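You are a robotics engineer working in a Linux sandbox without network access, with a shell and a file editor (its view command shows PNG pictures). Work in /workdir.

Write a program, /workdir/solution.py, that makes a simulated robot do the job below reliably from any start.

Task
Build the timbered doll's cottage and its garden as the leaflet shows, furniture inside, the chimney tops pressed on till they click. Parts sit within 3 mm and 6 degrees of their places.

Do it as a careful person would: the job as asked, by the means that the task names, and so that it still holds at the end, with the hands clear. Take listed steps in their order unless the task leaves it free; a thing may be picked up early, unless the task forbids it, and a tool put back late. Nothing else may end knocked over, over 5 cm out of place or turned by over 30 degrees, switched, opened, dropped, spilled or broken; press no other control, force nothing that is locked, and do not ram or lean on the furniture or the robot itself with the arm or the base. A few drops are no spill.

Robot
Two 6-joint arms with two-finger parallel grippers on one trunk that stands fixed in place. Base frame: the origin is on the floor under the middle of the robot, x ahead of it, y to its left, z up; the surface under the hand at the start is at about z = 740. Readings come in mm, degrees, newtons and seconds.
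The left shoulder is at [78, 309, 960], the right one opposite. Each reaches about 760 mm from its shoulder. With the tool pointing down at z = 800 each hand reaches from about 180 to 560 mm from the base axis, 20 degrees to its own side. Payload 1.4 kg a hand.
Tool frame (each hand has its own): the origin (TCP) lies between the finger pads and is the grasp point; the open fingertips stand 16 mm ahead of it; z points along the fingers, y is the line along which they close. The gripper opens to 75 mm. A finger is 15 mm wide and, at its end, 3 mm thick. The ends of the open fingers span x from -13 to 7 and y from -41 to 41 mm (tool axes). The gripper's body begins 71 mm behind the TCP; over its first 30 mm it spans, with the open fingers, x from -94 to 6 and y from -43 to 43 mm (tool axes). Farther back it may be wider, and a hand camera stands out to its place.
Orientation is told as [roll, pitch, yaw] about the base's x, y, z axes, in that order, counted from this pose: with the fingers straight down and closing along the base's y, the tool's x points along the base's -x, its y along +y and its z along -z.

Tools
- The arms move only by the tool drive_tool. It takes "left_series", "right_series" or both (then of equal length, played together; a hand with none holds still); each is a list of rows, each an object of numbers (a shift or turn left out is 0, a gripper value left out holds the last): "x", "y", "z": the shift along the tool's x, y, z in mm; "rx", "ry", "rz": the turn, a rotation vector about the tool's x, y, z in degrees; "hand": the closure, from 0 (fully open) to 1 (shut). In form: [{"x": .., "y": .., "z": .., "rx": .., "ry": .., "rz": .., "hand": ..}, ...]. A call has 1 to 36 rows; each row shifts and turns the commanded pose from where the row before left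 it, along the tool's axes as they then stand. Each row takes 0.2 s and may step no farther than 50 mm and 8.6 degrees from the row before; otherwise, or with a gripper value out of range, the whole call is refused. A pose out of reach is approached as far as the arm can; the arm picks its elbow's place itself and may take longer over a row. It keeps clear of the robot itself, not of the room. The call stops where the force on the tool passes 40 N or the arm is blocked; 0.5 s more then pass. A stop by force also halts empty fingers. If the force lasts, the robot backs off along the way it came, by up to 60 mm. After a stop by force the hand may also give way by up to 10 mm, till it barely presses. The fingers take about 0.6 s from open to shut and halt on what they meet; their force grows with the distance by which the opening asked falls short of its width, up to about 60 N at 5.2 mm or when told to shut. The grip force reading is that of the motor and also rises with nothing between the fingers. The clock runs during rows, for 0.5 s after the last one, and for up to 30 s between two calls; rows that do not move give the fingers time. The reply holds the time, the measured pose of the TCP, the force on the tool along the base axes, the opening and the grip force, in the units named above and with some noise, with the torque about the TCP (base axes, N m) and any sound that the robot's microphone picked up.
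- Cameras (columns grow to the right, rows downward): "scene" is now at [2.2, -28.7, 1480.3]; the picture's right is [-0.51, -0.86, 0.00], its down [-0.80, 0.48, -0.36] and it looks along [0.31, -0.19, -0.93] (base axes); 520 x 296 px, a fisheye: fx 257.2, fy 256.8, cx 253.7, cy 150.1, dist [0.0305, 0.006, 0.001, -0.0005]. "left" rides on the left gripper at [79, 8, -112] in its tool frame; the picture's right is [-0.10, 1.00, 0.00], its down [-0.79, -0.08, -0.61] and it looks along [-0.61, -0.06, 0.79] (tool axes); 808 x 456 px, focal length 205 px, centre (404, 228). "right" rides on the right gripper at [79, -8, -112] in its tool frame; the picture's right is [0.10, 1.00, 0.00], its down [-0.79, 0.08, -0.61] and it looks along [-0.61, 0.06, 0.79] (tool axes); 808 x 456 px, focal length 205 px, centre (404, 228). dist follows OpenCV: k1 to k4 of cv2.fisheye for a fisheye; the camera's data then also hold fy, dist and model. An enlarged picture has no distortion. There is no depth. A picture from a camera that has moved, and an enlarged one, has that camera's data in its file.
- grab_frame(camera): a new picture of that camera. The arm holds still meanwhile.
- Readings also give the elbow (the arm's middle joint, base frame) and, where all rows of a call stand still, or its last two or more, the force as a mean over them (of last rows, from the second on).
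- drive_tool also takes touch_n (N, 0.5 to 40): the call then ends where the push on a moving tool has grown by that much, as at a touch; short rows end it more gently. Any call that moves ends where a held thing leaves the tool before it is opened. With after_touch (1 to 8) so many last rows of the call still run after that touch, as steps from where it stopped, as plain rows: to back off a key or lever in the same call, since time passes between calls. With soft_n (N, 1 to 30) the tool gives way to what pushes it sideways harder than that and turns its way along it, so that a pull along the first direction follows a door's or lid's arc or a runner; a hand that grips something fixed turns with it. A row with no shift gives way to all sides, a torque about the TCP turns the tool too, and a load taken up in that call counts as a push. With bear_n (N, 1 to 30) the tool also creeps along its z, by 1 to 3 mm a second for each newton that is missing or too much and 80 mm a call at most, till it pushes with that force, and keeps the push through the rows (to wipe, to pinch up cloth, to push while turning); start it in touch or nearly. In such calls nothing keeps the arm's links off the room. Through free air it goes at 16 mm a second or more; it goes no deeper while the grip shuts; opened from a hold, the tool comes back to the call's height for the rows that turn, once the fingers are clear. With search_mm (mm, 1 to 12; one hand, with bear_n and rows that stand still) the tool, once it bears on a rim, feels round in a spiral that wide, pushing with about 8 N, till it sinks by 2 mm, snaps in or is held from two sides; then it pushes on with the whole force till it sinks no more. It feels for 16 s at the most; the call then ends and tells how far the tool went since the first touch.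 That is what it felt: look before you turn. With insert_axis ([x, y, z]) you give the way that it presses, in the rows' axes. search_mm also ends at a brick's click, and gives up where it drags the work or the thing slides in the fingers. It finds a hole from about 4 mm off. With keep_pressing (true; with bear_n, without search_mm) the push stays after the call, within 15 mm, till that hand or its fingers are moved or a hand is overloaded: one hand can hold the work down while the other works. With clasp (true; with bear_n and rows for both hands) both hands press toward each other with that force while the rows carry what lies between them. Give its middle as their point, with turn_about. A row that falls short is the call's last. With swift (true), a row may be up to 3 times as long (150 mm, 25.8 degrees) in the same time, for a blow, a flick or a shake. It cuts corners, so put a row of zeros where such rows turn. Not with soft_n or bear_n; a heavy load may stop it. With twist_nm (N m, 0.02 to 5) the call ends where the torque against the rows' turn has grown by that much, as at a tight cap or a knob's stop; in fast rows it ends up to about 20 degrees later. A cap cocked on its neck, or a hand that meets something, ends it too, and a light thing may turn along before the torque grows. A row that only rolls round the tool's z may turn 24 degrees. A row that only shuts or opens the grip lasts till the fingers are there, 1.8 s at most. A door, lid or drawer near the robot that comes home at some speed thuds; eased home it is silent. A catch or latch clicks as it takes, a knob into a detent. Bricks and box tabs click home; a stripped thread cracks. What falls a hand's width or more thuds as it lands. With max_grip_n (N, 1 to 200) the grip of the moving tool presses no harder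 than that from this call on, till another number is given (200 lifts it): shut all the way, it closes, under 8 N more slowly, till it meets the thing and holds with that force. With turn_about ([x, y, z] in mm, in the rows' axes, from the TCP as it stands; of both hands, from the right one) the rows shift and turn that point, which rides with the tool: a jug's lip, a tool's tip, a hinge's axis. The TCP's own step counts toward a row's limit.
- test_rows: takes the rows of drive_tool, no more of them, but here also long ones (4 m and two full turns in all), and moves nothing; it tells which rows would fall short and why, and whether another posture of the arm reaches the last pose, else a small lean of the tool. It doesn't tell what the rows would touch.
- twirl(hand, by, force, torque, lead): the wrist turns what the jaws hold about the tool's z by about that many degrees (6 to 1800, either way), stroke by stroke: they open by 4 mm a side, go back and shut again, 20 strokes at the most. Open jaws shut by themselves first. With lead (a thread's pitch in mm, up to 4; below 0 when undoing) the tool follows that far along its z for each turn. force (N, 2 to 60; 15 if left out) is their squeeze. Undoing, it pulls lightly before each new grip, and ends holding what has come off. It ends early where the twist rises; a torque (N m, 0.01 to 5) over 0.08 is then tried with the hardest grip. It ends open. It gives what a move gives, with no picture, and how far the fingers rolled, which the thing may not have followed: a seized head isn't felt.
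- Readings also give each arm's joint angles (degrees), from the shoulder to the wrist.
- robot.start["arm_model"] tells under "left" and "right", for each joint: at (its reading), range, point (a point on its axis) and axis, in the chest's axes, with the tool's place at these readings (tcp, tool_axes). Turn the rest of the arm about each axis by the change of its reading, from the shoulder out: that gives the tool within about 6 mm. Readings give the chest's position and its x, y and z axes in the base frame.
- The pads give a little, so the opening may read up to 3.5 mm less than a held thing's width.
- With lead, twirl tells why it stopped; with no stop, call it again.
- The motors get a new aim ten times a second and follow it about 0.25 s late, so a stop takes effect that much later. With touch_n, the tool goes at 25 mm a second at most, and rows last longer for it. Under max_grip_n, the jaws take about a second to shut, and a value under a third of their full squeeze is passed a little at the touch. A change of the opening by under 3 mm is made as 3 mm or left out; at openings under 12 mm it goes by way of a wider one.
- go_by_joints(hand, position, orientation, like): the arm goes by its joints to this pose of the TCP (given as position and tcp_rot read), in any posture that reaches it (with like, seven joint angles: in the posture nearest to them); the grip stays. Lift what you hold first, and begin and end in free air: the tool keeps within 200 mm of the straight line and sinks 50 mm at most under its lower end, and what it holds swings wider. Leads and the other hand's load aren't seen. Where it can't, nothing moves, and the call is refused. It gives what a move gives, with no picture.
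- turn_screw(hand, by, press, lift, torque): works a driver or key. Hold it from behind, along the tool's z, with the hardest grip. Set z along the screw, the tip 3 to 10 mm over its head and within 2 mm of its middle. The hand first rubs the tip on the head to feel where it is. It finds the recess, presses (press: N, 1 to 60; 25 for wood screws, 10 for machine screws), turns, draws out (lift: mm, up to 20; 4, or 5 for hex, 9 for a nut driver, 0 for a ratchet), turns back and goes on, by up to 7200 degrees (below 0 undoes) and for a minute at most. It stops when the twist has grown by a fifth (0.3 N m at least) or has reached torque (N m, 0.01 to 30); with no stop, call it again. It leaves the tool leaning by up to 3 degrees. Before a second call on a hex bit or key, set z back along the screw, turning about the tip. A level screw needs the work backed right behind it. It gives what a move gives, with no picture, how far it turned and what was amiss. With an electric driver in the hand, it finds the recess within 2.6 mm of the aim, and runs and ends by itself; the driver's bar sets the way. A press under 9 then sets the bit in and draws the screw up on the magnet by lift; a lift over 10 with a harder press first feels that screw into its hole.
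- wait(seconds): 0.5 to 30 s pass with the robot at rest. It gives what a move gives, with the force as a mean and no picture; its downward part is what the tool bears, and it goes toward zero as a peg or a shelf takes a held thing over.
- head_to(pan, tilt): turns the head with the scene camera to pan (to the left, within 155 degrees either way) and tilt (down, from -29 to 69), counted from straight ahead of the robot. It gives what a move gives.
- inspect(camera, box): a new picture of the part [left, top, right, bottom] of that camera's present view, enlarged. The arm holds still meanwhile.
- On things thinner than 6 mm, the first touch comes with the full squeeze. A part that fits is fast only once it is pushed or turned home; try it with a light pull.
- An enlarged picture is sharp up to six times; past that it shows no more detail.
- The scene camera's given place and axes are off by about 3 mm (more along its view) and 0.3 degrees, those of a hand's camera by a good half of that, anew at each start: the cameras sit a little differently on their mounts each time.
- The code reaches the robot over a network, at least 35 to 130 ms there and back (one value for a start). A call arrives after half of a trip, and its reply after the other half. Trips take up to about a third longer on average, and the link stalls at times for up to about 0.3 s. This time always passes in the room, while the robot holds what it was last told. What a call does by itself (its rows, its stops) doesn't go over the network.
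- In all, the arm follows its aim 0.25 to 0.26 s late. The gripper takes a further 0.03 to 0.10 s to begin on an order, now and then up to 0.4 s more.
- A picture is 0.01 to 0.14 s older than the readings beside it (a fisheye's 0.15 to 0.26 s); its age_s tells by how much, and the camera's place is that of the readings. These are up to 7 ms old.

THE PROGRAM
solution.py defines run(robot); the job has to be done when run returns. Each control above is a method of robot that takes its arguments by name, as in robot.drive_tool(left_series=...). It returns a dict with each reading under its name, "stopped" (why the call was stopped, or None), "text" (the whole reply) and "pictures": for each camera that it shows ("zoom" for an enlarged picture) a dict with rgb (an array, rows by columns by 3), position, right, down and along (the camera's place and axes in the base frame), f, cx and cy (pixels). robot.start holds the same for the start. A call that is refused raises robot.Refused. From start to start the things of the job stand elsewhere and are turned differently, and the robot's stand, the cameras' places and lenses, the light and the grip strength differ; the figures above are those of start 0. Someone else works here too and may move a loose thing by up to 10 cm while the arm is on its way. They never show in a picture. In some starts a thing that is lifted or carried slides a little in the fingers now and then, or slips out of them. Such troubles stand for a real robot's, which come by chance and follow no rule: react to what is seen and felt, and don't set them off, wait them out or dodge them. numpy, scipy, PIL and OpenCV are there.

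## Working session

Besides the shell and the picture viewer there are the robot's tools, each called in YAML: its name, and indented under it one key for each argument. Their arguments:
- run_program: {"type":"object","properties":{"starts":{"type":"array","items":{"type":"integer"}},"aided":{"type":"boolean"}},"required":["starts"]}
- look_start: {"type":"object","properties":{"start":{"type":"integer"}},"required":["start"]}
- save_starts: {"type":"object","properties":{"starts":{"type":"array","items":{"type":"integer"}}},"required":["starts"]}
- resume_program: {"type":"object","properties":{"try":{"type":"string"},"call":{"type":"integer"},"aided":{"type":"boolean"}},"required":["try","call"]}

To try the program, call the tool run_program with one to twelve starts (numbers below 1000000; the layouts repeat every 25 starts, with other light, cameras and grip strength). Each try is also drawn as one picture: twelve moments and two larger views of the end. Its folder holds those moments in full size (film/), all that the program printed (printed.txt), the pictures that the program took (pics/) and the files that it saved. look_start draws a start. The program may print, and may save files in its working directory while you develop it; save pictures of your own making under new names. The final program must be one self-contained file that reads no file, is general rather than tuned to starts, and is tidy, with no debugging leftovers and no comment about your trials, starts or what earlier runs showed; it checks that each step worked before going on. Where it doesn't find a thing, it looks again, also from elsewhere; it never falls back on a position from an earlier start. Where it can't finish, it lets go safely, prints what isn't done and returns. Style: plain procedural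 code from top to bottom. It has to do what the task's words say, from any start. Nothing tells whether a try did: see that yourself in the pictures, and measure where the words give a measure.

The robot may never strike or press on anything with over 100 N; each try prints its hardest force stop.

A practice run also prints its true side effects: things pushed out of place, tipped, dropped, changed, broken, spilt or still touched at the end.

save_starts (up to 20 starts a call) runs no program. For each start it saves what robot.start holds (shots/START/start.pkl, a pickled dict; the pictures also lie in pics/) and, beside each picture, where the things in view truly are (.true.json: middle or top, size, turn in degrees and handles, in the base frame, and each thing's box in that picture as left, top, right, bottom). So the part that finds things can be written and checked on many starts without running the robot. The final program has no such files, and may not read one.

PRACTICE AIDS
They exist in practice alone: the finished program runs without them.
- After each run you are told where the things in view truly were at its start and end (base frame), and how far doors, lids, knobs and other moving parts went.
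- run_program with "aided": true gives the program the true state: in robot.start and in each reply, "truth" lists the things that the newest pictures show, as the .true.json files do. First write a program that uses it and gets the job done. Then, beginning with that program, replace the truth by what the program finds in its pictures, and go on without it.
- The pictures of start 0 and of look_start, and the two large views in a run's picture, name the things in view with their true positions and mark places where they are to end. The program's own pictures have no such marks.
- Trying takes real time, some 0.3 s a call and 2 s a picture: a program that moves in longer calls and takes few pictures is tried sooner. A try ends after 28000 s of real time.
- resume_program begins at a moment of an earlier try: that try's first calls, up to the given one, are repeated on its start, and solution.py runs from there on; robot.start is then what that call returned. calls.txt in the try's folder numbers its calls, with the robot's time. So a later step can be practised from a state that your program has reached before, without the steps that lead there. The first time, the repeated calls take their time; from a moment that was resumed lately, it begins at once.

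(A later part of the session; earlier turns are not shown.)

run_program:
  starts: [100,102,107,112,109,101,110,116,118,103,105,114]

```text
start 100: the program ran to its end; ended at 2759 s after 1354 calls; force stops 0; side effects: none; picture: runs/061_start100/film.png
truly, at the start (base frame, mm): long wall panel middle [628.0, 152.0, 778.0], turned -90.0 degrees; red door panel middle [576.0, 240.0, 778.0], turned -90.0 degrees; side wall panel middle [524.0, 120.0, 778.0], turned -90.0 degrees; window panel middle [524.0, 240.0, 778.0], turned -90.0 degrees; side wall panel middle [576.0, 120.0, 778.0], turned -90.0 degrees; window panel middle [472.0, 102.0, 778.0], turned -90.0 degrees; brick fireplace middle [514.0, 304.0, 772.0], turned -99.0 degrees; stair flight middle [404.0, 326.0, 764.0], turned 161.0 degrees; loft floor middle [392.0, 155.0, 763.0], turned -90.0 degrees; gable panel middle [468.0, -295.0, 774.0], turned -90.0 degrees; gable panel middle [520.0, -295.0, 774.0], turned -90.0 degrees; attic cot middle [331.0, -411.0, 755.0], turned -20.0 degrees; slate roof middle [600.0, -330.0, 788.0], turned -90.0 degrees; chimney stack middle [390.0, -439.0, 764.0], turned 139.0 degrees; picket fence middle [438.0, -25.0, 763.0], turned -90.0 degrees; picket fence middle [438.0, -135.0, 763.0], turned -90.0 degrees
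truly, at the end (base frame, mm): red door panel middle [555.0, -80.0, 792.0], turned -90.0 degrees; side wall panel middle [595.0, -150.0, 792.0], turned -180.0 degrees; window panel middle [556.0, -125.0, 792.0], turned -90.0 degrees; window panel middle [555.0, -35.0, 792.0], turned -90.0 degrees; loft floor middle [596.0, -80.0, 835.0], turned -90.0 degrees; gable panel middle [597.0, -151.0, 851.0], turned -180.0 degrees; slate roof middle [596.0, -79.0, 860.0], turned -90.0 degrees; chimney stack middle [596.0, -127.0, 906.0], turned 94.0 degrees; picket fence middle [495.0, -29.0, 777.0], turned -90.0 degrees; picket fence middle [495.0, -133.0, 777.0], turned -90.0 degrees; tiny apple tree middle [567.0, 26.0, 798.0], turned 13.0 degrees; rain butt middle [558.0, -183.0, 775.0], turned 93.0 degrees; chimney top middle [597.0, -137.0, 922.0], turned 114.0 degrees; chimney top middle [596.0, -117.0, 922.0], turned 178.0 degrees
left: []

start 102: the program ran to its end; ended at 2904 s after 1419 calls; force stops 0; side effects: none; picture: runs/061_start102/film.png
truly, at the start (base frame, mm): long wall panel middle [628.0, 152.0, 778.0], turned -90.0 degrees; red door panel middle [576.0, 240.0, 778.0], turned -90.0 degrees; side wall panel middle [524.0, 120.0, 778.0], turned -90.0 degrees; window panel middle [524.0, 240.0, 778.0], turned -90.0 degrees; side wall panel middle [576.0, 120.0, 778.0], turned -90.0 degrees; window panel middle [472.0, 102.0, 778.0], turned -90.0 degrees; brick fireplace middle [654.0, 246.0, 772.0], turned -174.0 degrees; stair flight middle [471.0, 243.0, 773.0], turned -121.0 degrees; loft floor middle [392.0, 155.0, 763.0], turned -90.0 degrees; gable panel middle [468.0, -295.0, 774.0], turned -90.0 degrees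; gable panel middle [520.0, -295.0, 774.0], turned -90.0 degrees; attic cot middle [374.0, -236.0, 757.0], turned 163.0 degrees; slate roof middle [440.0, -442.0, 783.0], turned -10.0 degrees; chimney stack middle [349.0, -282.0, 764.0], turned -93.0 degrees; picket fence middle [438.0, -25.0, 763.0], turned -90.0 degrees; picket fence middle [438.0, -135.0, 763.0], turned -90.0 degrees
truly, at the end (base frame, mm): red door panel middle [556.0, -79.0, 792.0], turned -90.0 degrees; side wall panel middle [596.0, -150.0, 792.0], turned -180.0 degrees; window panel middle [556.0, -125.0, 792.0], turned -90.0 degrees; window panel middle [555.0, -35.0, 792.0], turned -90.0 degrees; loft floor middle [596.0, -79.0, 835.0], turned -90.0 degrees; gable panel middle [597.0, -149.0, 851.0], turned -180.0 degrees; slate roof middle [597.0, -78.0, 860.0], turned -90.0 degrees; chimney stack middle [597.0, -127.0, 906.0], turned -89.0 degrees; picket fence middle [496.0, -28.0, 777.0], turned -90.0 degrees; picket fence middle [496.0, -132.0, 777.0], turned -90.0 degrees; tiny apple tree middle [567.0, 27.0, 798.0], turned 15.0 degrees; rain butt middle [559.0, -182.0, 775.0], turned -145.0 degrees; chimney top middle [597.0, -117.0, 922.0], turned -151.0 degrees; chimney top middle [597.0, -137.0, 922.0], turned -149.0 degrees
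left: []

start 107: the program ran to its end; ended at 3704 s after 2213 calls; force stops 0; side effects: none; picture: runs/061_start107/film.png
truly, at the start (base frame, mm): long wall panel middle [628.0, 152.0, 778.0], turned -90.0 degrees; red door panel middle [576.0, 240.0, 778.0], turned -90.0 degrees; side wall panel middle [524.0, 120.0, 778.0], turned -90.0 degrees; window panel middle [524.0, 240.0, 778.0], turned -90.0 degrees; side wall panel middle [576.0, 120.0, 778.0], turned -90.0 degrees; window panel middle [472.0, 102.0, 778.0], turned -90.0 degrees; brick fireplace middle [363.0, 16.0, 772.0], turned 166.0 degrees; stair flight middle [524.0, 298.0, 773.0], turned 66.0 degrees; loft floor middle [392.0, 155.0, 763.0], turned -90.0 degrees; gable panel middle [468.0, -295.0, 774.0], turned -90.0 degrees; gable panel middle [520.0, -295.0, 774.0], turned -90.0 degrees; attic cot middle [506.0, -456.0, 757.0], turned -65.0 degrees; slate roof middle [621.0, -393.0, 783.0], turned -87.0 degrees; chimney stack middle [407.0, -440.0, 764.0], turned 31.0 degrees; picket fence middle [438.0, -25.0, 763.0], turned -90.0 degrees; picket fence middle [438.0, -135.0, 763.0], turned -90.0 degrees
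truly, at the end (base frame, mm): long wall panel middle [663.0, 145.0, 753.0], turned -90.0 degrees; red door panel middle [554.0, -80.0, 792.0], turned -90.0 degrees; side wall panel middle [594.0, -150.0, 792.0], turned -180.0 degrees; window panel middle [554.0, -125.0, 792.0], turned -91.0 degrees; side wall panel middle [594.0, -10.0, 792.0], turned 0.0 degrees; window panel middle [554.0, -35.0, 792.0], turned -90.0 degrees; brick fireplace middle [594.0, -122.0, 786.0], turned 90.0 degrees; stair flight middle [609.0, -52.0, 787.0], turned -90.0 degrees; loft floor middle [392.0, 155.0, 763.0], turned -90.0 degrees; gable panel middle [468.0, -295.0, 774.0], turned -90.0 degrees; gable panel middle [520.0, -295.0, 774.0], turned -90.0 degrees; attic cot middle [506.0, -456.0, 757.0], turned -65.0 degrees; slate roof middle [622.0, -393.0, 783.0], turned -87.0 degrees; chimney stack middle [407.0, -440.0, 764.0], turned 31.0 degrees; picket fence middle [438.0, -25.0, 763.0], turned -90.0 degrees; picket fence middle [438.0, -135.0, 763.0], turned -90.0 degrees
left: ['long wall', 'loft', 'cot', 'gable', 'gable', 'roof', 'chimney', 'pot', 'pot', 'barrel', 'tree', 'fence', 'fence']

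start 112: the program ran to its end; ended at 3478 s after 1715 calls; force stops 0; side effects: none; picture: runs/061_start112/film.png
truly, at the start (base frame, mm): long wall panel middle [628.0, 252.0, 778.0], turned -90.0 degrees; red door panel middle [576.0, 340.0, 778.0], turned -90.0 degrees; side wall panel middle [524.0, 220.0, 778.0], turned -90.0 degrees; window panel middle [524.0, 340.0, 778.0], turned -90.0 degrees; side wall panel middle [576.0, 220.0, 778.0], turned -90.0 degrees; window panel middle [472.0, 202.0, 778.0], turned -90.0 degrees; brick fireplace middle [493.0, 340.0, 772.0], turned 177.0 degrees; stair flight middle [695.0, 306.0, 749.0], turned -116.0 degrees; loft floor middle [392.0, 255.0, 763.0], turned -90.0 degrees; gable panel middle [468.0, -195.0, 774.0], turned -90.0 degrees; gable panel middle [520.0, -195.0, 774.0], turned -90.0 degrees; attic cot middle [413.0, -243.0, 757.0], turned -37.0 degrees; slate roof middle [598.0, -339.0, 787.0], turned 163.0 degrees; chimney stack middle [446.0, -383.0, 755.0], turned -102.0 degrees; picket fence middle [438.0, 75.0, 763.0], turned -90.0 degrees; picket fence middle [438.0, -35.0, 763.0], turned -90.0 degrees
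truly, at the end (base frame, mm): red door panel middle [554.0, 21.0, 792.0], turned 90.0 degrees; side wall panel middle [594.0, -49.0, 792.0], turned 0.0 degrees; window panel middle [554.0, -25.0, 792.0], turned 90.0 degrees; window panel middle [555.0, 66.0, 792.0], turned -89.0 degrees; loft floor middle [595.0, 21.0, 835.0], turned -90.0 degrees; gable panel middle [596.0, -50.0, 851.0], turned -180.0 degrees; slate roof middle [596.0, 21.0, 860.0], turned -90.0 degrees; chimney stack middle [596.0, -27.0, 906.0], turned -87.0 degrees; picket fence middle [495.0, 72.0, 777.0], turned -90.0 degrees; picket fence middle [495.0, -32.0, 777.0], turned -90.0 degrees; tiny apple tree middle [567.0, 126.0, 798.0], turned 14.0 degrees; rain butt middle [558.0, -82.0, 775.0], turned 25.0 degrees; chimney top middle [595.0, -17.0, 922.0], turned -173.0 degrees; chimney top middle [596.0, -37.0, 922.0], turned -127.0 degrees
left: []

start 109: the program ran to its end; ended at 2585 s after 1303 calls; force stops 0; side effects: none; picture: runs/061_start109/film.png
truly, at the start (base frame, mm): long wall panel middle [578.0, 202.0, 778.0], turned -90.0 degrees; red door panel middle [526.0, 290.0, 778.0], turned -90.0 degrees; side wall panel middle [474.0, 170.0, 778.0], turned -90.0 degrees; window panel middle [474.0, 290.0, 778.0], turned -90.0 degrees; side wall panel middle [526.0, 170.0, 778.0], turned -90.0 degrees; window panel middle [422.0, 152.0, 778.0], turned -90.0 degrees; brick fireplace middle [642.0, 209.0, 748.0], turned -27.0 degrees; stair flight middle [610.0, 312.0, 773.0], turned -31.0 degrees; loft floor middle [342.0, 205.0, 763.0], turned -90.0 degrees; gable panel middle [418.0, -245.0, 774.0], turned -90.0 degrees; gable panel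 middle [470.0, -245.0, 774.0], turned -90.0 degrees; attic cot middle [390.0, -398.0, 757.0], turned -32.0 degrees; slate roof middle [587.0, -357.0, 783.0], turned -100.0 degrees; chimney stack middle [302.0, -283.0, 764.0], turned -4.0 degrees; picket fence middle [388.0, 25.0, 763.0], turned -90.0 degrees; picket fence middle [388.0, -85.0, 763.0], turned -90.0 degrees
truly, at the end (base frame, mm): red door panel middle [504.0, -30.0, 792.0], turned 90.0 degrees; side wall panel middle [544.0, -100.0, 792.0], turned 0.0 degrees; window panel middle [505.0, -75.0, 792.0], turned 90.0 degrees; window panel middle [504.0, 16.0, 792.0], turned -90.0 degrees; loft floor middle [544.0, -31.0, 835.0], turned -90.0 degrees; gable panel middle [545.0, -100.0, 851.0], turned 180.0 degrees; slate roof middle [545.0, -29.0, 860.0], turned -90.0 degrees; chimney stack middle [545.0, -77.0, 906.0], turned -90.0 degrees; picket fence middle [444.0, 22.0, 777.0], turned -90.0 degrees; picket fence middle [444.0, -82.0, 777.0], turned -90.0 degrees; tiny apple tree middle [517.0, 76.0, 798.0], turned 11.0 degrees; rain butt middle [509.0, -133.0, 775.0], turned 109.0 degrees; chimney top middle [545.0, -67.0, 922.0], turned -170.0 degrees; chimney top middle [545.0, -87.0, 922.0], turned -127.0 degrees
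left: []

start 101: the program ran to its end; ended at 2561 s after 1296 calls; force stops 0; side effects: none; picture: runs/061_start101/film.png
truly, at the start (base frame, mm): long wall panel middle [578.0, 302.0, 778.0], turned -90.0 degrees; red door panel middle [526.0, 390.0, 778.0], turned -90.0 degrees; side wall panel middle [474.0, 270.0, 778.0], turned -90.0 degrees; window panel middle [474.0, 390.0, 778.0], turned -90.0 degrees; side wall panel middle [526.0, 270.0, 778.0], turned -90.0 degrees; window panel middle [422.0, 252.0, 778.0], turned -90.0 degrees; brick fireplace middle [540.0, 441.0, 772.0], turned 38.0 degrees; stair flight middle [419.0, 437.0, 773.0], turned 165.0 degrees; loft floor middle [342.0, 305.0, 763.0], turned -90.0 degrees; gable panel middle [418.0, -145.0, 774.0], turned -90.0 degrees; gable panel middle [470.0, -145.0, 774.0], turned -90.0 degrees; attic cot middle [292.0, -301.0, 757.0], turned 88.0 degrees; slate roof middle [538.0, -316.0, 783.0], turned -147.0 degrees; chimney stack middle [371.0, -84.0, 764.0], turned -34.0 degrees; picket fence middle [388.0, 125.0, 763.0], turned -90.0 degrees; picket fence middle [388.0, 15.0, 763.0], turned -90.0 degrees
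truly, at the end (base frame, mm): red door panel middle [505.0, 71.0, 792.0], turned 89.0 degrees; side wall panel middle [544.0, 1.0, 792.0], turned 0.0 degrees; window panel middle [504.0, 26.0, 792.0], turned 90.0 degrees; window panel middle [505.0, 115.0, 792.0], turned -90.0 degrees; loft floor middle [544.0, 70.0, 835.0], turned -90.0 degrees; gable panel middle [544.0, 0.0, 851.0], turned 180.0 degrees; slate roof middle [545.0, 69.0, 860.0], turned -90.0 degrees; chimney stack middle [545.0, 21.0, 906.0], turned 90.0 degrees; picket fence middle [445.0, 122.0, 777.0], turned -91.0 degrees; picket fence middle [444.0, 19.0, 777.0], turned -90.0 degrees; tiny apple tree middle [517.0, 176.0, 798.0], turned -6.0 degrees; rain butt middle [508.0, -33.0, 775.0], turned 175.0 degrees; chimney top middle [545.0, 11.0, 922.0], turned 164.0 degrees; chimney top middle [545.0, 31.0, 922.0], turned 10.0 degrees
left: []

start 110: the program ran to its end; ended at 2325 s after 1168 calls; force stops 0; side effects: none; picture: runs/061_start110/film.png
truly, at the start (base frame, mm): long wall panel middle [578.0, 152.0, 778.0], turned -90.0 degrees; red door panel middle [526.0, 240.0, 778.0], turned -90.0 degrees; side wall panel middle [474.0, 120.0, 778.0], turned -90.0 degrees; window panel middle [474.0, 240.0, 778.0], turned -90.0 degrees; side wall panel middle [526.0, 120.0, 778.0], turned -90.0 degrees; window panel middle [422.0, 102.0, 778.0], turned -90.0 degrees; brick fireplace middle [429.0, 270.0, 772.0], turned -77.0 degrees; stair flight middle [565.0, 301.0, 773.0], turned -166.0 degrees; loft floor middle [342.0, 155.0, 763.0], turned -90.0 degrees; gable panel middle [418.0, -295.0, 774.0], turned -90.0 degrees; gable panel middle [470.0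, -295.0, 774.0], turned -90.0 degrees; attic cot middle [307.0, -370.0, 757.0], turned -153.0 degrees; slate roof middle [550.0, -330.0, 788.0], turned -90.0 degrees; chimney stack middle [321.0, -239.0, 764.0], turned 41.0 degrees; picket fence middle [388.0, -25.0, 763.0], turned -90.0 degrees; picket fence middle [388.0, -135.0, 763.0], turned -90.0 degrees
truly, at the end (base frame, mm): red door panel middle [504.0, -80.0, 792.0], turned -90.0 degrees; side wall panel middle [543.0, -150.0, 792.0], turned 180.0 degrees; window panel middle [504.0, -125.0, 792.0], turned -90.0 degrees; window panel middle [503.0, -35.0, 792.0], turned -90.0 degrees; loft floor middle [543.0, -80.0, 835.0], turned -90.0 degrees; gable panel middle [544.0, -151.0, 851.0], turned -180.0 degrees; slate roof middle [544.0, -79.0, 860.0], turned -90.0 degrees; chimney stack middle [544.0, -127.0, 906.0], turned 93.0 degrees; picket fence middle [444.0, -28.0, 777.0], turned -90.0 degrees; picket fence middle [443.0, -132.0, 777.0], turned -90.0 degrees; tiny apple tree middle [516.0, 26.0, 798.0], turned -21.0 degrees; rain butt middle [507.0, -182.0, 775.0], turned 163.0 degrees; chimney top middle [544.0, -137.0, 922.0], turned -119.0 degrees; chimney top middle [543.0, -117.0, 922.0], turned 148.0 degrees
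left: []

start 116: the program ran to its end; ended at 2264 s after 1163 calls; force stops 0; side effects: none; picture: runs/061_start116/film.png
truly, at the start (base frame, mm): long wall panel middle [578.0, 252.0, 778.0], turned -90.0 degrees; red door panel middle [526.0, 340.0, 778.0], turned -90.0 degrees; side wall panel middle [474.0, 220.0, 778.0], turned -90.0 degrees; window panel middle [474.0, 340.0, 778.0], turned -90.0 degrees; side wall panel middle [526.0, 220.0, 778.0], turned -90.0 degrees; window panel middle [422.0, 202.0, 778.0], turned -90.0 degrees; brick fireplace middle [507.0, 385.0, 772.0], turned -84.0 degrees; stair flight middle [377.0, 371.0, 773.0], turned -139.0 degrees; loft floor middle [342.0, 255.0, 763.0], turned -90.0 degrees; gable panel middle [418.0, -195.0, 774.0], turned -90.0 degrees; gable panel middle [470.0, -195.0, 774.0], turned -90.0 degrees; attic cot middle [317.0, -235.0, 757.0], turned -60.0 degrees; slate roof middle [550.0, -230.0, 788.0], turned -90.0 degrees; chimney stack middle [406.0, -293.0, 764.0], turned -96.0 degrees; picket fence middle [388.0, 75.0, 763.0], turned -90.0 degrees; picket fence middle [388.0, -35.0, 763.0], turned -90.0 degrees
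truly, at the end (base frame, mm): red door panel middle [506.0, 20.0, 792.0], turned 90.0 degrees; side wall panel middle [545.0, -50.0, 792.0], turned 0.0 degrees; window panel middle [505.0, -24.0, 792.0], turned 89.0 degrees; window panel middle [507.0, 65.0, 792.0], turned -91.0 degrees; loft floor middle [546.0, 20.0, 835.0], turned -91.0 degrees; gable panel middle [546.0, -50.0, 851.0], turned 179.0 degrees; slate roof middle [547.0, 21.0, 860.0], turned -91.0 degrees; chimney stack middle [546.0, -27.0, 906.0], turned -90.0 degrees; picket fence middle [447.0, 73.0, 777.0], turned -91.0 degrees; picket fence middle [446.0, -31.0, 777.0], turned -91.0 degrees; tiny apple tree middle [519.0, 127.0, 798.0], turned -100.0 degrees; rain butt middle [509.0, -82.0, 775.0], turned -116.0 degrees; chimney top middle [546.0, -17.0, 922.0], turned 143.0 degrees; chimney top middle [546.0, -37.0, 922.0], turned -88.0 degrees
left: []

start 118: the program ran to its end; ended at 2515 s after 1258 calls; force stops 0; side effects: none; picture: runs/061_start118/film.png
truly, at the start (base frame, mm): long wall panel middle [578.0, 102.0, 778.0], turned -90.0 degrees; red door panel middle [526.0, 190.0, 778.0], turned -90.0 degrees; side wall panel middle [474.0, 70.0, 778.0], turned -90.0 degrees; window panel middle [474.0, 190.0, 778.0], turned -90.0 degrees; side wall panel middle [526.0, 70.0, 778.0], turned -90.0 degrees; window panel middle [422.0, 52.0, 778.0], turned -90.0 degrees; brick fireplace middle [363.0, 210.0, 772.0], turned 103.0 degrees; stair flight middle [518.0, 254.0, 773.0], turned 150.0 degrees; loft floor middle [342.0, 105.0, 763.0], turned -90.0 degrees; gable panel middle [418.0, -345.0, 774.0], turned -90.0 degrees; gable panel middle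 [470.0, -345.0, 774.0], turned -90.0 degrees; attic cot middle [400.0, -500.0, 757.0], turned -45.0 degrees; slate roof middle [584.0, -417.0, 788.0], turned -5.0 degrees; chimney stack middle [323.0, -512.0, 764.0], turned 96.0 degrees; picket fence middle [388.0, -75.0, 763.0], turned -90.0 degrees; picket fence middle [388.0, -185.0, 763.0], turned -90.0 degrees
truly, at the end (base frame, mm): red door panel middle [504.0, -130.0, 792.0], turned -90.0 degrees; side wall panel middle [544.0, -201.0, 792.0], turned 180.0 degrees; window panel middle [504.0, -175.0, 792.0], turned -90.0 degrees; side wall panel middle [544.0, -61.0, 792.0], turned 0.0 degrees; window panel middle [504.0, -86.0, 792.0], turned -90.0 degrees; loft floor middle [543.0, -131.0, 835.0], turned -90.0 degrees; gable panel middle [544.0, -201.0, 851.0], turned 0.0 degrees; slate roof middle [544.0, -130.0, 860.0], turned -90.0 degrees; chimney stack middle [544.0, -178.0, 906.0], turned 91.0 degrees; picket fence middle [444.0, -79.0, 777.0], turned -90.0 degrees; picket fence middle [444.0, -183.0, 777.0], turned -90.0 degrees; tiny apple tree middle [516.0, -25.0, 798.0], turned 5.0 degrees; rain butt middle [507.0, -233.0, 775.0], turned 153.0 degrees; chimney top middle [544.0, -188.0, 922.0], turned 65.0 degrees; chimney top middle [544.0, -168.0, 922.0], turned 121.0 degrees
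left: []

start 103: the program ran to its end; ended at 2790 s after 1433 calls; force stops 0; side effects: none; picture: runs/061_start103/film.png
truly, at the start (base frame, mm): long wall panel middle [528.0, 302.0, 778.0], turned -90.0 degrees; red door panel middle [476.0, 390.0, 778.0], turned -90.0 degrees; side wall panel middle [424.0, 270.0, 778.0], turned -90.0 degrees; window panel middle [424.0, 390.0, 778.0], turned -90.0 degrees; side wall panel middle [476.0, 270.0, 778.0], turned -90.0 degrees; window panel middle [372.0, 252.0, 778.0], turned -90.0 degrees; brick fireplace middle [513.0, 457.0, 772.0], turned 107.0 degrees; stair flight middle [254.0, 83.0, 773.0], turned 125.0 degrees; loft floor middle [292.0, 305.0, 763.0], turned -90.0 degrees; gable panel middle [368.0, -145.0, 774.0], turned -90.0 degrees; gable panel middle [420.0, -145.0, 774.0], turned -90.0 degrees; attic cot middle [343.0, -62.0, 757.0], turned 98.0 degrees; slate roof middle [495.0, -299.0, 788.0], turned 53.0 degrees; chimney stack middle [314.0, -148.0, 764.0], turned 72.0 degrees; picket fence middle [338.0, 125.0, 763.0], turned -90.0 degrees; picket fence middle [338.0, 15.0, 763.0], turned -90.0 degrees
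truly, at the end (base frame, mm): red door panel middle [454.0, 70.0, 792.0], turned 89.0 degrees; side wall panel middle [494.0, 0.0, 792.0], turned 0.0 degrees; window panel middle [454.0, 26.0, 792.0], turned 90.0 degrees; window panel middle [454.0, 115.0, 792.0], turned 90.0 degrees; loft floor middle [494.0, 71.0, 835.0], turned -90.0 degrees; gable panel middle [495.0, 0.0, 851.0], turned -180.0 degrees; slate roof middle [494.0, 71.0, 860.0], turned -90.0 degrees; chimney stack middle [495.0, 23.0, 906.0], turned 92.0 degrees; picket fence middle [394.0, 123.0, 777.0], turned -90.0 degrees; picket fence middle [395.0, 18.0, 777.0], turned -90.0 degrees; tiny apple tree middle [466.0, 176.0, 798.0], turned 56.0 degrees; rain butt middle [459.0, -32.0, 775.0], turned -41.0 degrees; chimney top middle [495.0, 13.0, 922.0], turned 169.0 degrees; chimney top middle [494.0, 33.0, 922.0], turned -164.0 degrees
left: []

start 105: the program ran to its end; ended at 2269 s after 1163 calls; force stops 0; side effects: none; picture: runs/061_start105/film.png
truly, at the start (base frame, mm): long wall panel middle [478.0, 152.0, 778.0], turned -90.0 degrees; red door panel middle [426.0, 240.0, 778.0], turned -90.0 degrees; side wall panel middle [374.0, 120.0, 778.0], turned -90.0 degrees; window panel middle [374.0, 240.0, 778.0], turned -90.0 degrees; side wall panel middle [426.0, 120.0, 778.0], turned -90.0 degrees; window panel middle [322.0, 102.0, 778.0], turned -90.0 degrees; brick fireplace middle [425.0, 192.0, 772.0], turned -99.0 degrees; stair flight middle [463.0, 276.0, 773.0], turned -37.0 degrees; loft floor middle [233.0, 110.0, 763.0], turned 76.0 degrees; gable panel middle [318.0, -295.0, 774.0], turned -90.0 degrees; gable panel middle [370.0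, -295.0, 774.0], turned -90.0 degrees; attic cot middle [387.0, -447.0, 757.0], turned 106.0 degrees; slate roof middle [450.0, -330.0, 788.0], turned -90.0 degrees; chimney stack middle [271.0, -416.0, 764.0], turned -54.0 degrees; picket fence middle [288.0, -25.0, 763.0], turned -90.0 degrees; picket fence middle [288.0, -135.0, 763.0], turned -90.0 degrees
truly, at the end (base frame, mm): red door panel middle [404.0, -80.0, 792.0], turned -91.0 degrees; side wall panel middle [444.0, -150.0, 792.0], turned 180.0 degrees; window panel middle [404.0, -125.0, 792.0], turned -90.0 degrees; side wall panel middle [444.0, -10.0, 792.0], turned 0.0 degrees; window panel middle [404.0, -35.0, 792.0], turned -91.0 degrees; loft floor middle [444.0, -81.0, 835.0], turned -90.0 degrees; gable panel middle [444.0, -151.0, 851.0], turned 180.0 degrees; slate roof middle [444.0, -80.0, 860.0], turned -90.0 degrees; chimney stack middle [444.0, -128.0, 906.0], turned -89.0 degrees; picket fence middle [344.0, -28.0, 777.0], turned -90.0 degrees; picket fence middle [344.0, -133.0, 777.0], turned -90.0 degrees; tiny apple tree middle [416.0, 24.0, 798.0], turned -92.0 degrees; rain butt middle [408.0, -183.0, 775.0], turned -92.0 degrees; chimney top middle [444.0, -118.0, 922.0], turned -61.0 degrees; chimney top middle [444.0, -138.0, 922.0], turned -147.0 degrees; brown project board middle [350.0, -80.0, 751.0], turned -90.0 degrees
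left: []

start 114: the program ran to its end; ended at 2508 s after 1237 calls; force stops 0; side effects: none; picture: runs/061_start114/film.png
truly, at the start (base frame, mm): long wall panel middle [478.0, 102.0, 778.0], turned -90.0 degrees; red door panel middle [426.0, 190.0, 778.0], turned -90.0 degrees; side wall panel middle [374.0, 70.0, 778.0], turned -90.0 degrees; window panel middle [374.0, 190.0, 778.0], turned -90.0 degrees; side wall panel middle [426.0, 70.0, 778.0], turned -90.0 degrees; window panel middle [322.0, 52.0, 778.0], turned -90.0 degrees; brick fireplace middle [475.0, 228.0, 772.0], turned 139.0 degrees; stair flight middle [189.0, -15.0, 773.0], turned -170.0 degrees; loft floor middle [266.0, 251.0, 763.0], turned -178.0 degrees; gable panel middle [318.0, -345.0, 774.0], turned -90.0 degrees; gable panel middle [370.0, -345.0, 774.0], turned -90.0 degrees; attic cot middle [333.0, -442.0, 757.0], turned -73.0 degrees; slate roof middle [434.0, -491.0, 788.0], turned 89.0 degrees; chimney stack middle [232.0, -400.0, 764.0], turned 141.0 degrees; picket fence middle [288.0, -75.0, 763.0], turned -90.0 degrees; picket fence middle [288.0, -185.0, 763.0], turned -90.0 degrees
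truly, at the end (base frame, mm): red door panel middle [405.0, -130.0, 792.0], turned -90.0 degrees; side wall panel middle [445.0, -200.0, 792.0], turned 180.0 degrees; window panel middle [404.0, -175.0, 792.0], turned -90.0 degrees; side wall panel middle [445.0, -60.0, 792.0], turned 180.0 degrees; window panel middle [404.0, -85.0, 792.0], turned -90.0 degrees; loft floor middle [444.0, -131.0, 835.0], turned -90.0 degrees; gable panel middle [444.0, -200.0, 851.0], turned 180.0 degrees; slate roof middle [444.0, -129.0, 860.0], turned -90.0 degrees; chimney stack middle [444.0, -178.0, 906.0], turned 90.0 degrees; picket fence middle [344.0, -77.0, 777.0], turned -91.0 degrees; picket fence middle [345.0, -182.0, 777.0], turned -90.0 degrees; tiny apple tree middle [417.0, -24.0, 798.0], turned 177.0 degrees; rain butt middle [408.0, -233.0, 775.0], turned 130.0 degrees; chimney top middle [444.0, -188.0, 922.0], turned -150.0 degrees; chimney top middle [444.0, -168.0, 922.0], turned -75.0 degrees; brown project board middle [350.0, -130.0, 751.0], turned -90.0 degrees
left: []
```

```bash
cd /workdir; python3 dev/sum.py 061 | cut -c1-520; awk '$1>=150 && $1<=520' runs/061_start107/log.txt | grep -v hover | cut -c1-170 | head -150
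```

```text
S100 cali:45 surv:90 stair:197[tTtG 107 p0.49] firep:278[tTtG 81 p1.08] long :385[tHHGt 107 p53.35] side  side  door windo windo loft cot:747[tTtG 74 p0.95] gable gable roof chimn pot pot barre tree:1268[tTtG 71 p0.49] fence fence  clock 2730 real 3074 cpu 468
S101 cali:45 surv:119 stair firep long  side  side  door windo windo loft cot:613[tTtG 70 p0.54] gable gable roof chimn pot:965[tTtGGP 147 p1.64] pot barre tree:1182[tTtG 90 p0.68] fence:1257[tGtG 75 p0.99] fence  clock 2533 real 3023 cpu 470
S102 cali:46 surv:84 stair firep:231[tTtG 80 p0.16] long :308[tHG 77 p0.49] side  side  door:495[ttG 96 p0.33] windo windo loft cot gable gable roof:813[tHG 56 p1.57] chimn:885[tTtG 72 p0.63] pot:986[tTtGP 101 p1.46] pot:1148[tTtTtGP 162 p1.69] barre tree fence:1331[tGNTtG 72 p0.60] fence pot:1412[P 37]  clock 2877 real 3115 cpu 468
S103 cali:46 surv:112 stair firep long  side  side  door:409[tG 79 p0.62] windo windo loft cot gable gable roof:813[tttTtG 139 p0.87 !right arm was stopped: stopped in ] chimn pot pot:1099[tTtGPP 156 p1.41] barre tree:1325[tTtG 165 p0.57] fence fence  clock 2762 real 3210 cpu 525
S105 cali:46 surv:75 stair firep long  side  side  door windo windo loft cot gable gable roof chimn pot:869[ttTtGP 148 p1.77 !left arm fell short of its aim] pot barre tree:1090[tHG 68 p1.03] fence fence  clock 2242 real 2727 cpu 422
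S107 cali:46 surv:86 stair:166[tTtG 80 p0.39] firep long :661[tt 451 !left arm was stopped: stopped in r] long :1065[ 404] side  side  door windo windo long :1762[ 442] long :2212[ 450]  clock 3697 real 4293 cpu 1120
S109 cali:46 surv:128 stair firep:294[tTtG 99 p1.09] long  side  side  door windo:520[ttG 57 p0.40] windo loft cot gable gable roof chimn pot:1000[tTtGP 100 p1.32] pot barre tree fence fence  clock 2557 real 3059 cpu 497
S110 cali:46 surv:90 stair firep long  side  side  door windo windo loft cot gable gable roof chimn pot pot:963[tTtGP 140 p1.23] barre tree fence fence  clock 2296 real 2759 cpu 414
S112 cali:46 surv:113 stair:266[NNtHTtG 153 p0.41] firep long  side  side  door windo windo loft cot:750[tG 93 p1.69] gable gable roof:1144[tGGTtTtG 327 p1.27 !roof does not go in] chimn pot:1355[tTtTtGP 142 p1.51] pot barre tree:1560[tTtG 72 p0.45] fence fence:1708[tGtG 96 p0.81]  clock 3451 real 3725 cpu 637
S114 cali:46 surv:108 stair firep long  side  side  door windo:402[ttG 48 p0.42] windo loft cot gable gable roof chimn pot:925[tTtTtGNTtGP 181 p1.65] pot:1043[tTtGP 118 p1.91] barre tree:1151[tHG 56 p0.52] fence fence  clock 2479 real 2978 cpu 478
S116 cali:45 surv:75 stair firep:217[tG 78 p0.90] long  side  side  door windo windo loft cot:621[tTtG 72 p1.03] gable gable roof chimn pot pot barre tree:1081[tHG 70 p0.40] fence fence  clock 2235 real 2716 cpu 417
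S118 cali:45 surv:89 stair:172[tTtG 83 p1.03] firep long  side  side  door windo windo loft cot:615[tG 80 p0.99] gable gable:726[tGG 69 p0.11] roof:815[tHTtG 89 p0.44] chimn pot pot:1075[tNTtGPP 143 p1.28] barre tree fence fence  clock 2488 real 2945 cpu 468
 156    held 0.62 ['0.65', '0.73'] [ 0.18  0.11 -0.18] [ 0.2  -0.35  0.07] sd [0.17 0.16 0.15]
 156    aligned 0.43 0.42
 157    lowered to 4 errors 0.87 -1.53 [-2.   0.2  4.2]
 159    held 0.50 ['0.32', '0.78'] [ 0.27 -0.07  1.22] [-0.96  0.11 -0.03] sd [0.19 0.21 0.18]
 159    entered 0.61 -0.31
 165    placed 0.86 off 0.39 angle 0.36 [ 0.34 -0.19 -0.03]
 166 SAVED stair clock 322 real 535 cpu 82
 169    follow base 0.97 [-0.01 -0.02] 0.01 
 169    follow board 0.90 [0.   0.22] 0.01 
 175        2418 q 0.89 shown 1.91 found 0.86 [-231.17   95.97    0.04] [-0. -0.  1.] 76
 175        2418 q 0.89 shown 1.91 found 0.86 [-231.17   95.98    0.04] [-0. -0.  1.] 76
 175        2418 q 0.89 shown 1.91 found 0.86 [-231.21   95.96    0.1 ] [-0. -0.  1.] 76
 175    examined fireplace 2 (np.float64(0.4268586594939999), np.float64(0.27415468406797083))
 175 fireplace take right w16.0 tilt 30 lean 0 skew 0 total 1.0 at [-231.   96.    0.] then goal tilt 30 lean 0 cost 0.3 sunk 4
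 181    last look 0.70 [ 0.39  0.57 -0.54] [-0.15 -0.3  -0.83]
 183    close_on [3.19 2.46 1.41] [-0.12 -0.63 -0.55]
 184    close_on [2.31 0.54 2.05] [ 0.1  -0.36  0.03]
 185    close_on [ 0.18 -1.4   0.15] [-0.07  0.07 -0.  ]
 186    grip 15.2 16.0 56.3
 187 fireplace goal  tilt 30 lean 0 cost 0.3 sunk 4
 187 SAVED held clock 379 real 590 cpu 92
 194    held 0.67 ['0.82', '0.86'] [0.74 0.42 0.05] [ 0.38 -0.17  0.51] sd [0.19 0.28 0.17]
 200    held 0.62 ['0.80', '0.87'] [-0.    0.16 -0.05] [-0.02 -0.02 -0.15] sd [0.19 0.28 0.18]
 200    aligned 0.67 -1.04
 201    lowered to 4 errors 1.16 -1.13 [1.  1.  4.2]
 203    held 0.59 ['0.75', '0.85'] [0.5  0.23 1.14] [ 0.15 -0.23 -0.01] sd [0.22 0.32 0.19]
 203    entered 0.81 0.02
 209    placed 0.64 off 1.03 angle 0.76 [ 0.63 -0.82 -0.04]
 210 SAVED fireplace clock 417 real 638 cpu 99
 213    follow base 0.96 [ 0.01 -0.02] 0.01 
 213    follow board 0.90 [0.   0.23] 0.01 
 213 long wall take left w4.0 tilt 33 lean 15 skew 0 total 36.7 at [ 34. 232.   0.] then hand 
 218    last look 0.66 [0.07 0.01 0.19] [-0.02 -0.07 -0.17]
 220    close_on [1.81 0.16 2.44] [ 0.31 -0.43  0.67]
 221    close_on [-0.79  1.47  1.47] [0.37 0.24 0.15]
 222    close_on [ 1.24  1.53 -0.12] [-0.   -0.2   0.17]
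 223    close_on [1.57 1.56 1.59] [ 0.05 -0.04  0.18]
 224    grip 6.0 4.0 9.7
 225    swayed 1.0 [ 0.39 -0.31  4.11] 5.6
 226    swayed 1.4 [-0.59 -0.13  4.17] 5.2
 227    swayed 1.8000000000000003 [-0.86 -0.11  4.8 ] 5.2
 228    swayed 2.2 [-1.39  0.02  6.36] 5.0
 229    swayed 2.6 [-2.06  0.28  7.57] 4.8
 230    swayed 3.0000000000000004 [-2.65  0.18 11.5 ] 4.6
 231    swayed 3.4000000000000004 [-3.59  0.41 14.13] 4.6
 237    follow base 0.96 [ 0.03 -0.03] 0.00 
 237    follow board 0.88 [0.   0.21] 0.01 
 243        4322 q 0.68 shown 1.56 found 0.95 [ 33.45 232.32   0.06] [-0.04  0.    1.  ] 0
 243        -2029 q -0.35 shown 1.70 found 0.17 [ 26.62 239.98  25.45] [0.15 0.03 0.99] 1
 243    examined long wall 2 (np.float64(32.3484525275232), np.float64(14.17445920868464))
 243 long wall take left w4.0 tilt 33 lean -18 skew 0 total 40.3 at [ 33. 232.   0.] then hand 
 248    last look 0.82 [-0.17 -0.03  0.46] [ 0.09  0.16 -0.02]
 250    close_on [ 2.58 -1.94  1.66] [ 0.6 -0.5 -0.2]
 251    close_on [-1.26 -1.02 -0.46] [ 0.41  0.22 -0.16]
 252    close_on [-0.39 -1.68 -0.59] [ 0.18 -0.1  -0.21]
 253    close_on [-0.05 -0.82  0.79] [ 0.05 -0.27 -0.03]
 254    grip 6.0 4.0 10.1
 255    swayed 1.0 [-1.88 -2.29  7.05] 5.6
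 256    swayed 1.4 [-1.46 -3.64 12.77] 5.6
 257    REPLY left stopped in row 11 (left hand): the held thing left the tool; the commanded pose is now the measured one ['stopped in row 11 (left hand): the held thing
 257 PRINT advance: the left arm was stopped: stopped in row 11 (left hand): the held thing left the tool; the commanded pose is now the measured one
 259    follow base 0.96 [ 0.05 -0.04] -0.00 
 259    follow board 0.89 [0.05 0.19] 0.00 
 262    patch 1120 [ 53.7  215.5    0.71]
 263    patch 332 [ 60.47 249.42   0.  ]
 264        -70 q -0.33 shown 0.03 found 0.04 [ 13.35 138.46  54.84] [ 1.   -0.01  0.02] -28
 264        16 q 0.08 shown 0.03 found 0.12 [ 44.7  368.14  15.72] [0.98 0.19 0.07] -24
 264    patch 218 [-121.93  184.08   46.62]
 265    patch 165 [ 60.7  187.11  -0.  ]
 266        -318 q -0.58 shown 0.08 found 0.04 [ 14.56 154.51  27.3 ] [ 1. -0.  0.] -169
 266        -88 q -0.23 shown 0.06 found 0.05 [ 41.78 111.02  71.31] [1. 0. 0.] -170
 266    patch 87 [-16.23 315.65  53.49]
 274    patch 248 [-99.45  57.98  13.5 ]
 275    patch 71 [-99.49 -58.65  13.5 ]
 279    patch 177 [-231.05 -138.55   -0.  ]
 283    patch 523 [  25.32 -405.82   -9.  ]
 284    patch 111 [-182.11 -371.36   -0.  ]
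 292    patch 111 [-284.51  330.92   -9.  ]
 293    patch 79 [ 86.43 286.22  -9.  ]
 301    patch 383 [  49.37 -248.82   -0.  ]
 309    patch 73 [-209.27  236.74   27.28]
 313    patch 106 [-284.54  433.44   -9.  ]
 321    patch 197 [-238.16 -141.96    0.  ]
 322    patch 180 [-284.4  -130.97   -9.  ]
 326    patch 1113 [  24.46 -398.61   -9.  ]
 327        -15 q -1.65 shown 0.00 found 0.00 [  53.84 -324.22   77.6 ] [ 0.97  0.11 -0.23] -50
 327    patch 226 [  58.14 -382.66   -1.83]
 328        -32 q -1.27 shown 0.01 found 0.24 [  77.5  -356.61   77.53] [0.16 0.1  0.98] -85
 328    patch 193 [-284.15 -473.27   -9.  ]
 329    patch 132 [-182.83 -372.74    0.  ]
 330    patch 97 [ -80.52 -394.11   -9.  ]
 335    patch 1949 [ 56.06 223.22   0.35]
 336        -81 q -0.43 shown 0.09 found 0.07 [ 57.79 180.01  79.18] [-0.26 -0.19  0.95] -106
 336    patch 194 [-69.88 213.16  54.3 ]
 337    patch 135 [ 85.66 176.41  -9.  ]
 338        -46 q -0.34 shown 0.09 found 0.06 [ 67.   165.09  72.36] [ 0. -0.  1.] 64
 338        -15 q -0.28 shown 0.02 found 0.05 [ 75.33 136.28  62.06] [-0.  0.  1.] -141
 338    patch 118 [ 84.63 199.8   -9.  ]
 339        60 q 0.13 shown 0.07 found 0.06 [ 25.32 295.98  13.12] [ 1. -0.  0.] -118
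 339        -476 q -0.36 shown 0.18 found 0.04 [  2.25 253.91  55.6 ] [1. 0. 0.] 143
 339        -95 q -0.32 shown 0.04 found 0.05 [ 59.7  105.47  67.58] [0.96 0.23 0.18] -166
 339    patch 117 [ 85.61 249.19  -9.  ]
 340        -67 q -0.26 shown 0.04 found 0.12 [ 88.58 140.99  29.98] [ 1. -0. -0.] 129
 340    patch 114 [ 84.57 225.48  -9.  ]
 341        -16 q -0.02 shown 0.09 found 0.08 [ 15.14 306.03  14.5 ] [ 0.99 -0.07  0.15] -120
 341    patch 85 [ 87.16 273.54  -9.  ]
 342        -129 q -0.29 shown 0.10 found 0.05 [ 62.27 190.6   49.34] [0.9  0.41 0.15] -35
 345    patch 256 [ 58.26 279.82  -0.  ]
 346        -117 q -0.16 shown 0.12 found 0.07 [ 82.75 207.81  32.09] [1.   0.05 0.01] 174
 346        37 q 0.06 shown 0.10 found 0.07 [ 77.24 192.91  15.1 ] [ 1. -0.  0.] 57
 346    patch 143 [ 86.45 268.85  -9.  ]
 347        69 q 0.11 shown 0.10 found 0.08 [ 79.38 191.71  18.44] [ 0.99 -0.11  0.04] 52
 347        -132 q -0.15 shown 0.14 found 0.06 [ 32.67 218.95  13.59] [ 1. -0.  0.] -156
 351    patch 98 [-100.05   59.69   13.5 ]
 352    patch 72 [-100.05   34.25   13.5 ]
 356    patch 160 [-233.03 -141.15   -0.  ]
 360    patch 439 [  32.36 -406.35   -9.  ]
 365    patch 1286 [ 54.92 210.89   0.47]
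 366    patch 163 [ 60.48 237.2    0.  ]
 367        -224 q -0.35 shown 0.10 found 0.08 [ 62.29 341.77  22.36] [ 0.99 -0.1  -0.05] -112
 367    patch 152 [ 60.35 262.62  -0.  ]
 368        -83 q -0.16 shown 0.08 found 0.07 [ 16.15 181.88  15.6 ] [ 1. -0. -0.] -122
 368        -20 q -0.08 shown 0.04 found 0.10 [-22.23 190.62  58.45] [ 0.98  0.07 -0.17] -28
 368        -204 q -0.43 shown 0.07 found 0.07 [ 90.92 162.03  33.3 ] [ 1.   -0.01 -0.02] 163
 368    patch 128 [-16.55 321.    54.  ]
 376    patch 278 [-99.44  54.86  13.5 ]
 380    patch 174 [-230.38 -137.84   -0.  ]
 384    patch 578 [  26.7  -405.88   -9.  ]
 385    patch 101 [-181.91 -371.16    0.  ]
 393    patch 119 [-284.49  330.28   -9.  ]
 401    patch 347 [  48.23 -248.56    0.  ]
 412    patch 103 [-284.56  432.91   -9.  ]
 420    patch 195 [-237.83 -141.71   -0.  ]
 421    patch 170 [-284.4  -133.97   -9.  ]
 425    patch 1084 [  23.11 -398.54   -9.  ]
 426    patch 238 [  58.84 -382.04   -2.01]
 427        -113 q -0.33 shown 0.08 found 0.00 [ -58.91 -481.11    1.14] [-0.37  0.19  0.91] -52
 427    patch 164 [-284.18 -477.06   -9.  ]
 428    patch 126 [-182.44 -372.22   -0.  ]
 429    patch 81 [ -79.62 -394.01   -9.  ]
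 434    patch 1788 [ 55.49 220.98   0.48]
 435    patch 187 [ 60.   237.22  -0.  ]
 436        -171 q -0.13 shown 0.23 found 0.06 [ 24.18 302.38  16.93] [ 0.94 -0.13 -0.32] 8
 436        -280 q -0.26 shown 0.17 found 0.03 [ 93.32 335.82  11.  ] [ 1. -0. -0.] -148
 436        -80 q -0.12 shown 0.10 found 0.10 [ 70.01 347.46  15.1 ] [ 1.  0. -0.] -38
 436    patch 133 [ 85.57 200.23  -9.  ]
 437        329 q 0.11 shown 0.51 found 0.28 [100.48 250.44   3.74] [0.99 0.03 0.14] -11
 437        -70 q -0.12 shown 0.10 found 0.04 [109.71 269.76  15.1 ] [ 1. -0.  0.] 2
 437    patch 117 [ 84.93 175.67  -9.  ]
 438        8 q 0.01 shown 0.09 found 0.06 [ 22.81 266.36  12.8 ] [1. 0. 0.] 114
```

```bash
cd /workdir && awk '$1>=278 && $1<=390' runs/061_start100/log.txt | grep -v hover | cut -c1-170 | head -90; grep -h "follow" runs/061_start116/log.txt | awk '{printf "%s:%s %s %s %s %s| ", $1,$3,$5,$6,$7,$8}' | cut -c1-3000
```

```text
 278 SAVED fireplace clock 552 real 744 cpu 115
 281    follow base 0.96 [-0.02  0.04] 0.04 
 281    follow board 0.89 [0.   0.11] 0.01 
 281 long wall take left w4.0 tilt 27 lean -18 skew 0 total 44.1 at [ 34. 232.   0.] then hand 
 286    last look 0.83 [-0.01 -0.1   0.33] [-0.01  0.    0.01]
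 288    close_on [ 1.5  -0.01  1.36] [ 0.25 -0.52  0.05]
 289    close_on [1.03 0.72 0.46] [ 0.25 -0.32  0.18]
 290    grip 4.8 4.0 9.0
 291    swayed 1.0 [ 1.7  -1.84  7.86] 4.9
 292    swayed 1.4 [ 9.53 -3.47 24.2 ] 3.7
 294    tightened 2.8 60.0
 294 long wall hand  
 294 SAVED held clock 595 real 778 cpu 121
 302    held 0.82 ['0.81', '0.90'] [ 0.47  0.74 -0.55] [1.58 0.14 1.03] sd [0.27 0.69 0.46]
 304    close_on [-0.71  1.79  1.01] [0.07 0.14 0.04]
 305    close_on [0.71 1.25 2.87] [ 0.3  -0.36 -0.15]
 306    close_on [ 1.26 -0.81  1.45] [ 0.22 -0.27 -0.34]
 307    close_on [-0.66 -3.28 -4.26] [-0.83  0.58 -0.37]
 309 long wall hand  
 309 SAVED held clock 628 real 804 cpu 123
 318    held 0.69 ['0.94', '0.88'] [ 2.49 -1.42 -2.14] [-0.7  -0.01 -0.89] sd [1.03 1.11 0.88]
 320    close_on [-0.39  0.44  0.65] [ 0.09 -0.03 -0.13]
 321    grip 3.0 4.0 60.2
 325 long wall goal  tilt 53 lean -21 cost 13.8 sunk 8
 325 SAVED held clock 672 real 853 cpu 131
 333    held 0.85 ['0.78', '0.88'] [-0.87 -3.82 -0.43] [-0.96 -0.27 -0.28] sd [0.36 0.17 0.22]
 339    held 0.86 ['0.74', '0.87'] [0.55 0.12 0.38] [ 0.   -0.02 -0.07] sd [0.33 0.17 0.22]
 339    aligned 1.20 1.54
 342    held 0.85 ['0.72', '0.86'] [-0.2  -0.11 -0.18] [ 0.   -0.01  0.02] sd [0.37 0.17 0.23]
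 342    aligned 0.70 0.31
 343    lowered to 8 errors 1.31 3.84 [-3.   0.8  1.8]
 345    held 0.89 ['0.65', '0.86'] [ 0.14 -0.32  0.62] [-0.04 -0.07  0.05] sd [0.39 0.17 0.26]
 345    entered 1.39 4.41
 353    nudged -1 found 0.17 (np.float64(1.4527104798784767), np.float64(1.0625568074989498))
 358    nudged 2 found 0.19 (np.float64(1.6221082942285927), np.float64(0.5609122630760257))
 363    nudged 5 found 0.18 (np.float64(1.6131883206972757), np.float64(0.5887818801791874))
 368    placed 0.86 off 53.35 angle 17.25 [ 1.23  0.25 53.34]
 373    follow base 0.89 [0.1  0.03] 0.02 
 373    follow board 0.90 [0.03 0.11] 0.02 
 373 long wall take left w4.0 tilt 80 lean 0 skew 0 total 22.3 at [41.  0. 67.] then goal tilt 80 lean 18 cost 15.5 sunk 8
 378    last look 0.03 [0.2  0.   0.01] [ 0.03 -0.   -0.71]
 385        3413 q 1.20 shown 1.10 found 0.94 [40.15 -0.02 13.65] [-0. -0.  1.] -180
 385        -136 q -0.32 shown 0.16 found 0.20 [39.95  0.34 65.96] [-0.32  0.02  0.95] 180
 385    examined long wall 2 (np.float64(53.29737665479352), np.float64(17.19538520314837))
 385 SAVED long wall clock 804 real 999 cpu 158
 385 side wall take right w4.0 tilt 50 lean 0 skew -6 total 11.3 at [-70. 200.   0.] then goal tilt 50 lean 0 cost 2.6 sunk 58
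 390    last look 0.68 [-0.08 -0.57  0.18] [ 0.15 -0.12  0.18]
77:base [-0.32 -0.24] -0.00 | 77:board [-0.36 -0.39] -0.01 | 142:base [ 1.3 -0.04] -0.50| 142:board [-0.35 -0.4 ] -0.01| 220:base [ 1.37 -0.06] -0.49| 220:board [-0.34 -0.41] -0.01 | 287:base [ 1.41 -0.04] -0.47| 287:board [-0.31 -0.42] -0.01 | 320:base [ 1.31 -0.05] -0.49| 320:board [-0.31 -0.41] -0.01 | 356:base [ 1.4 -0.04] -0.50| 356:board [-0.29 -0.43] -0.01 | 417:base [1.34 0.05] -0.50 | 417:board [-0.29 -0.45] -0.01 | 465:base [1.33 0.01] -0.50 | 465:board [-0.29 -0.43] -0.01 | 499:base [1.31 0. ] -0.50| 499:board [-0.29 -0.43] -0.01 | 552:base [1.34 0.05] -0.48 | 552:board [-0.29 -0.44] -0.02 | 582:base [1.34 0.05] -0.49 | 582:board [-0.29 -0.45] -0.02 | 624:base [1.36 0.03] -0.49 | 624:board [-0.29 -0.45] -0.02 | 660:base [1.38 0.02] -0.49 | 660:board [-0.28 -0.44] -0.01 | 691:base [1.39 0.02] -0.49 | 691:board [-0.26 -0.41] -0.01 | 750:base [1.39 0.04] -0.49 | 750:board [-0.26 -0.4 ] -0.01| 799:base [1.44 0.07] -0.48 | 799:board [-0.24 -0.39] -0.01 | 840:base [1.43 0.06] -0.48 | 840:board [-0.24 -0.39] -0.01 | 900:base [1.71 0.06] -0.46 | 900:board [-0.18 -0.38] -0.01 | 940:base [1.71 0.05] -0.47 | 940:board [-0.18 -0.39] -0.01 | 974:base [1.83 0.07] -0.45 | 974:board [-0.16 -0.4 ] -0.01| 1014:base [1.82 0.1 ] -0.45| 1014:board [-0.16 -0.39] -0.01 | 1084:base [1.81 0.12] -0.46 | 1084:board [-0.17 -0.38] -0.01 | 1118:base [1.8 0.16] -0.44 | 1118:board [-0.17 -0.38] -0.01 | 1159:base [1.77 0.12] -0.45 | 1159:board [-0.18 -0.39] -0.01 | 
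```

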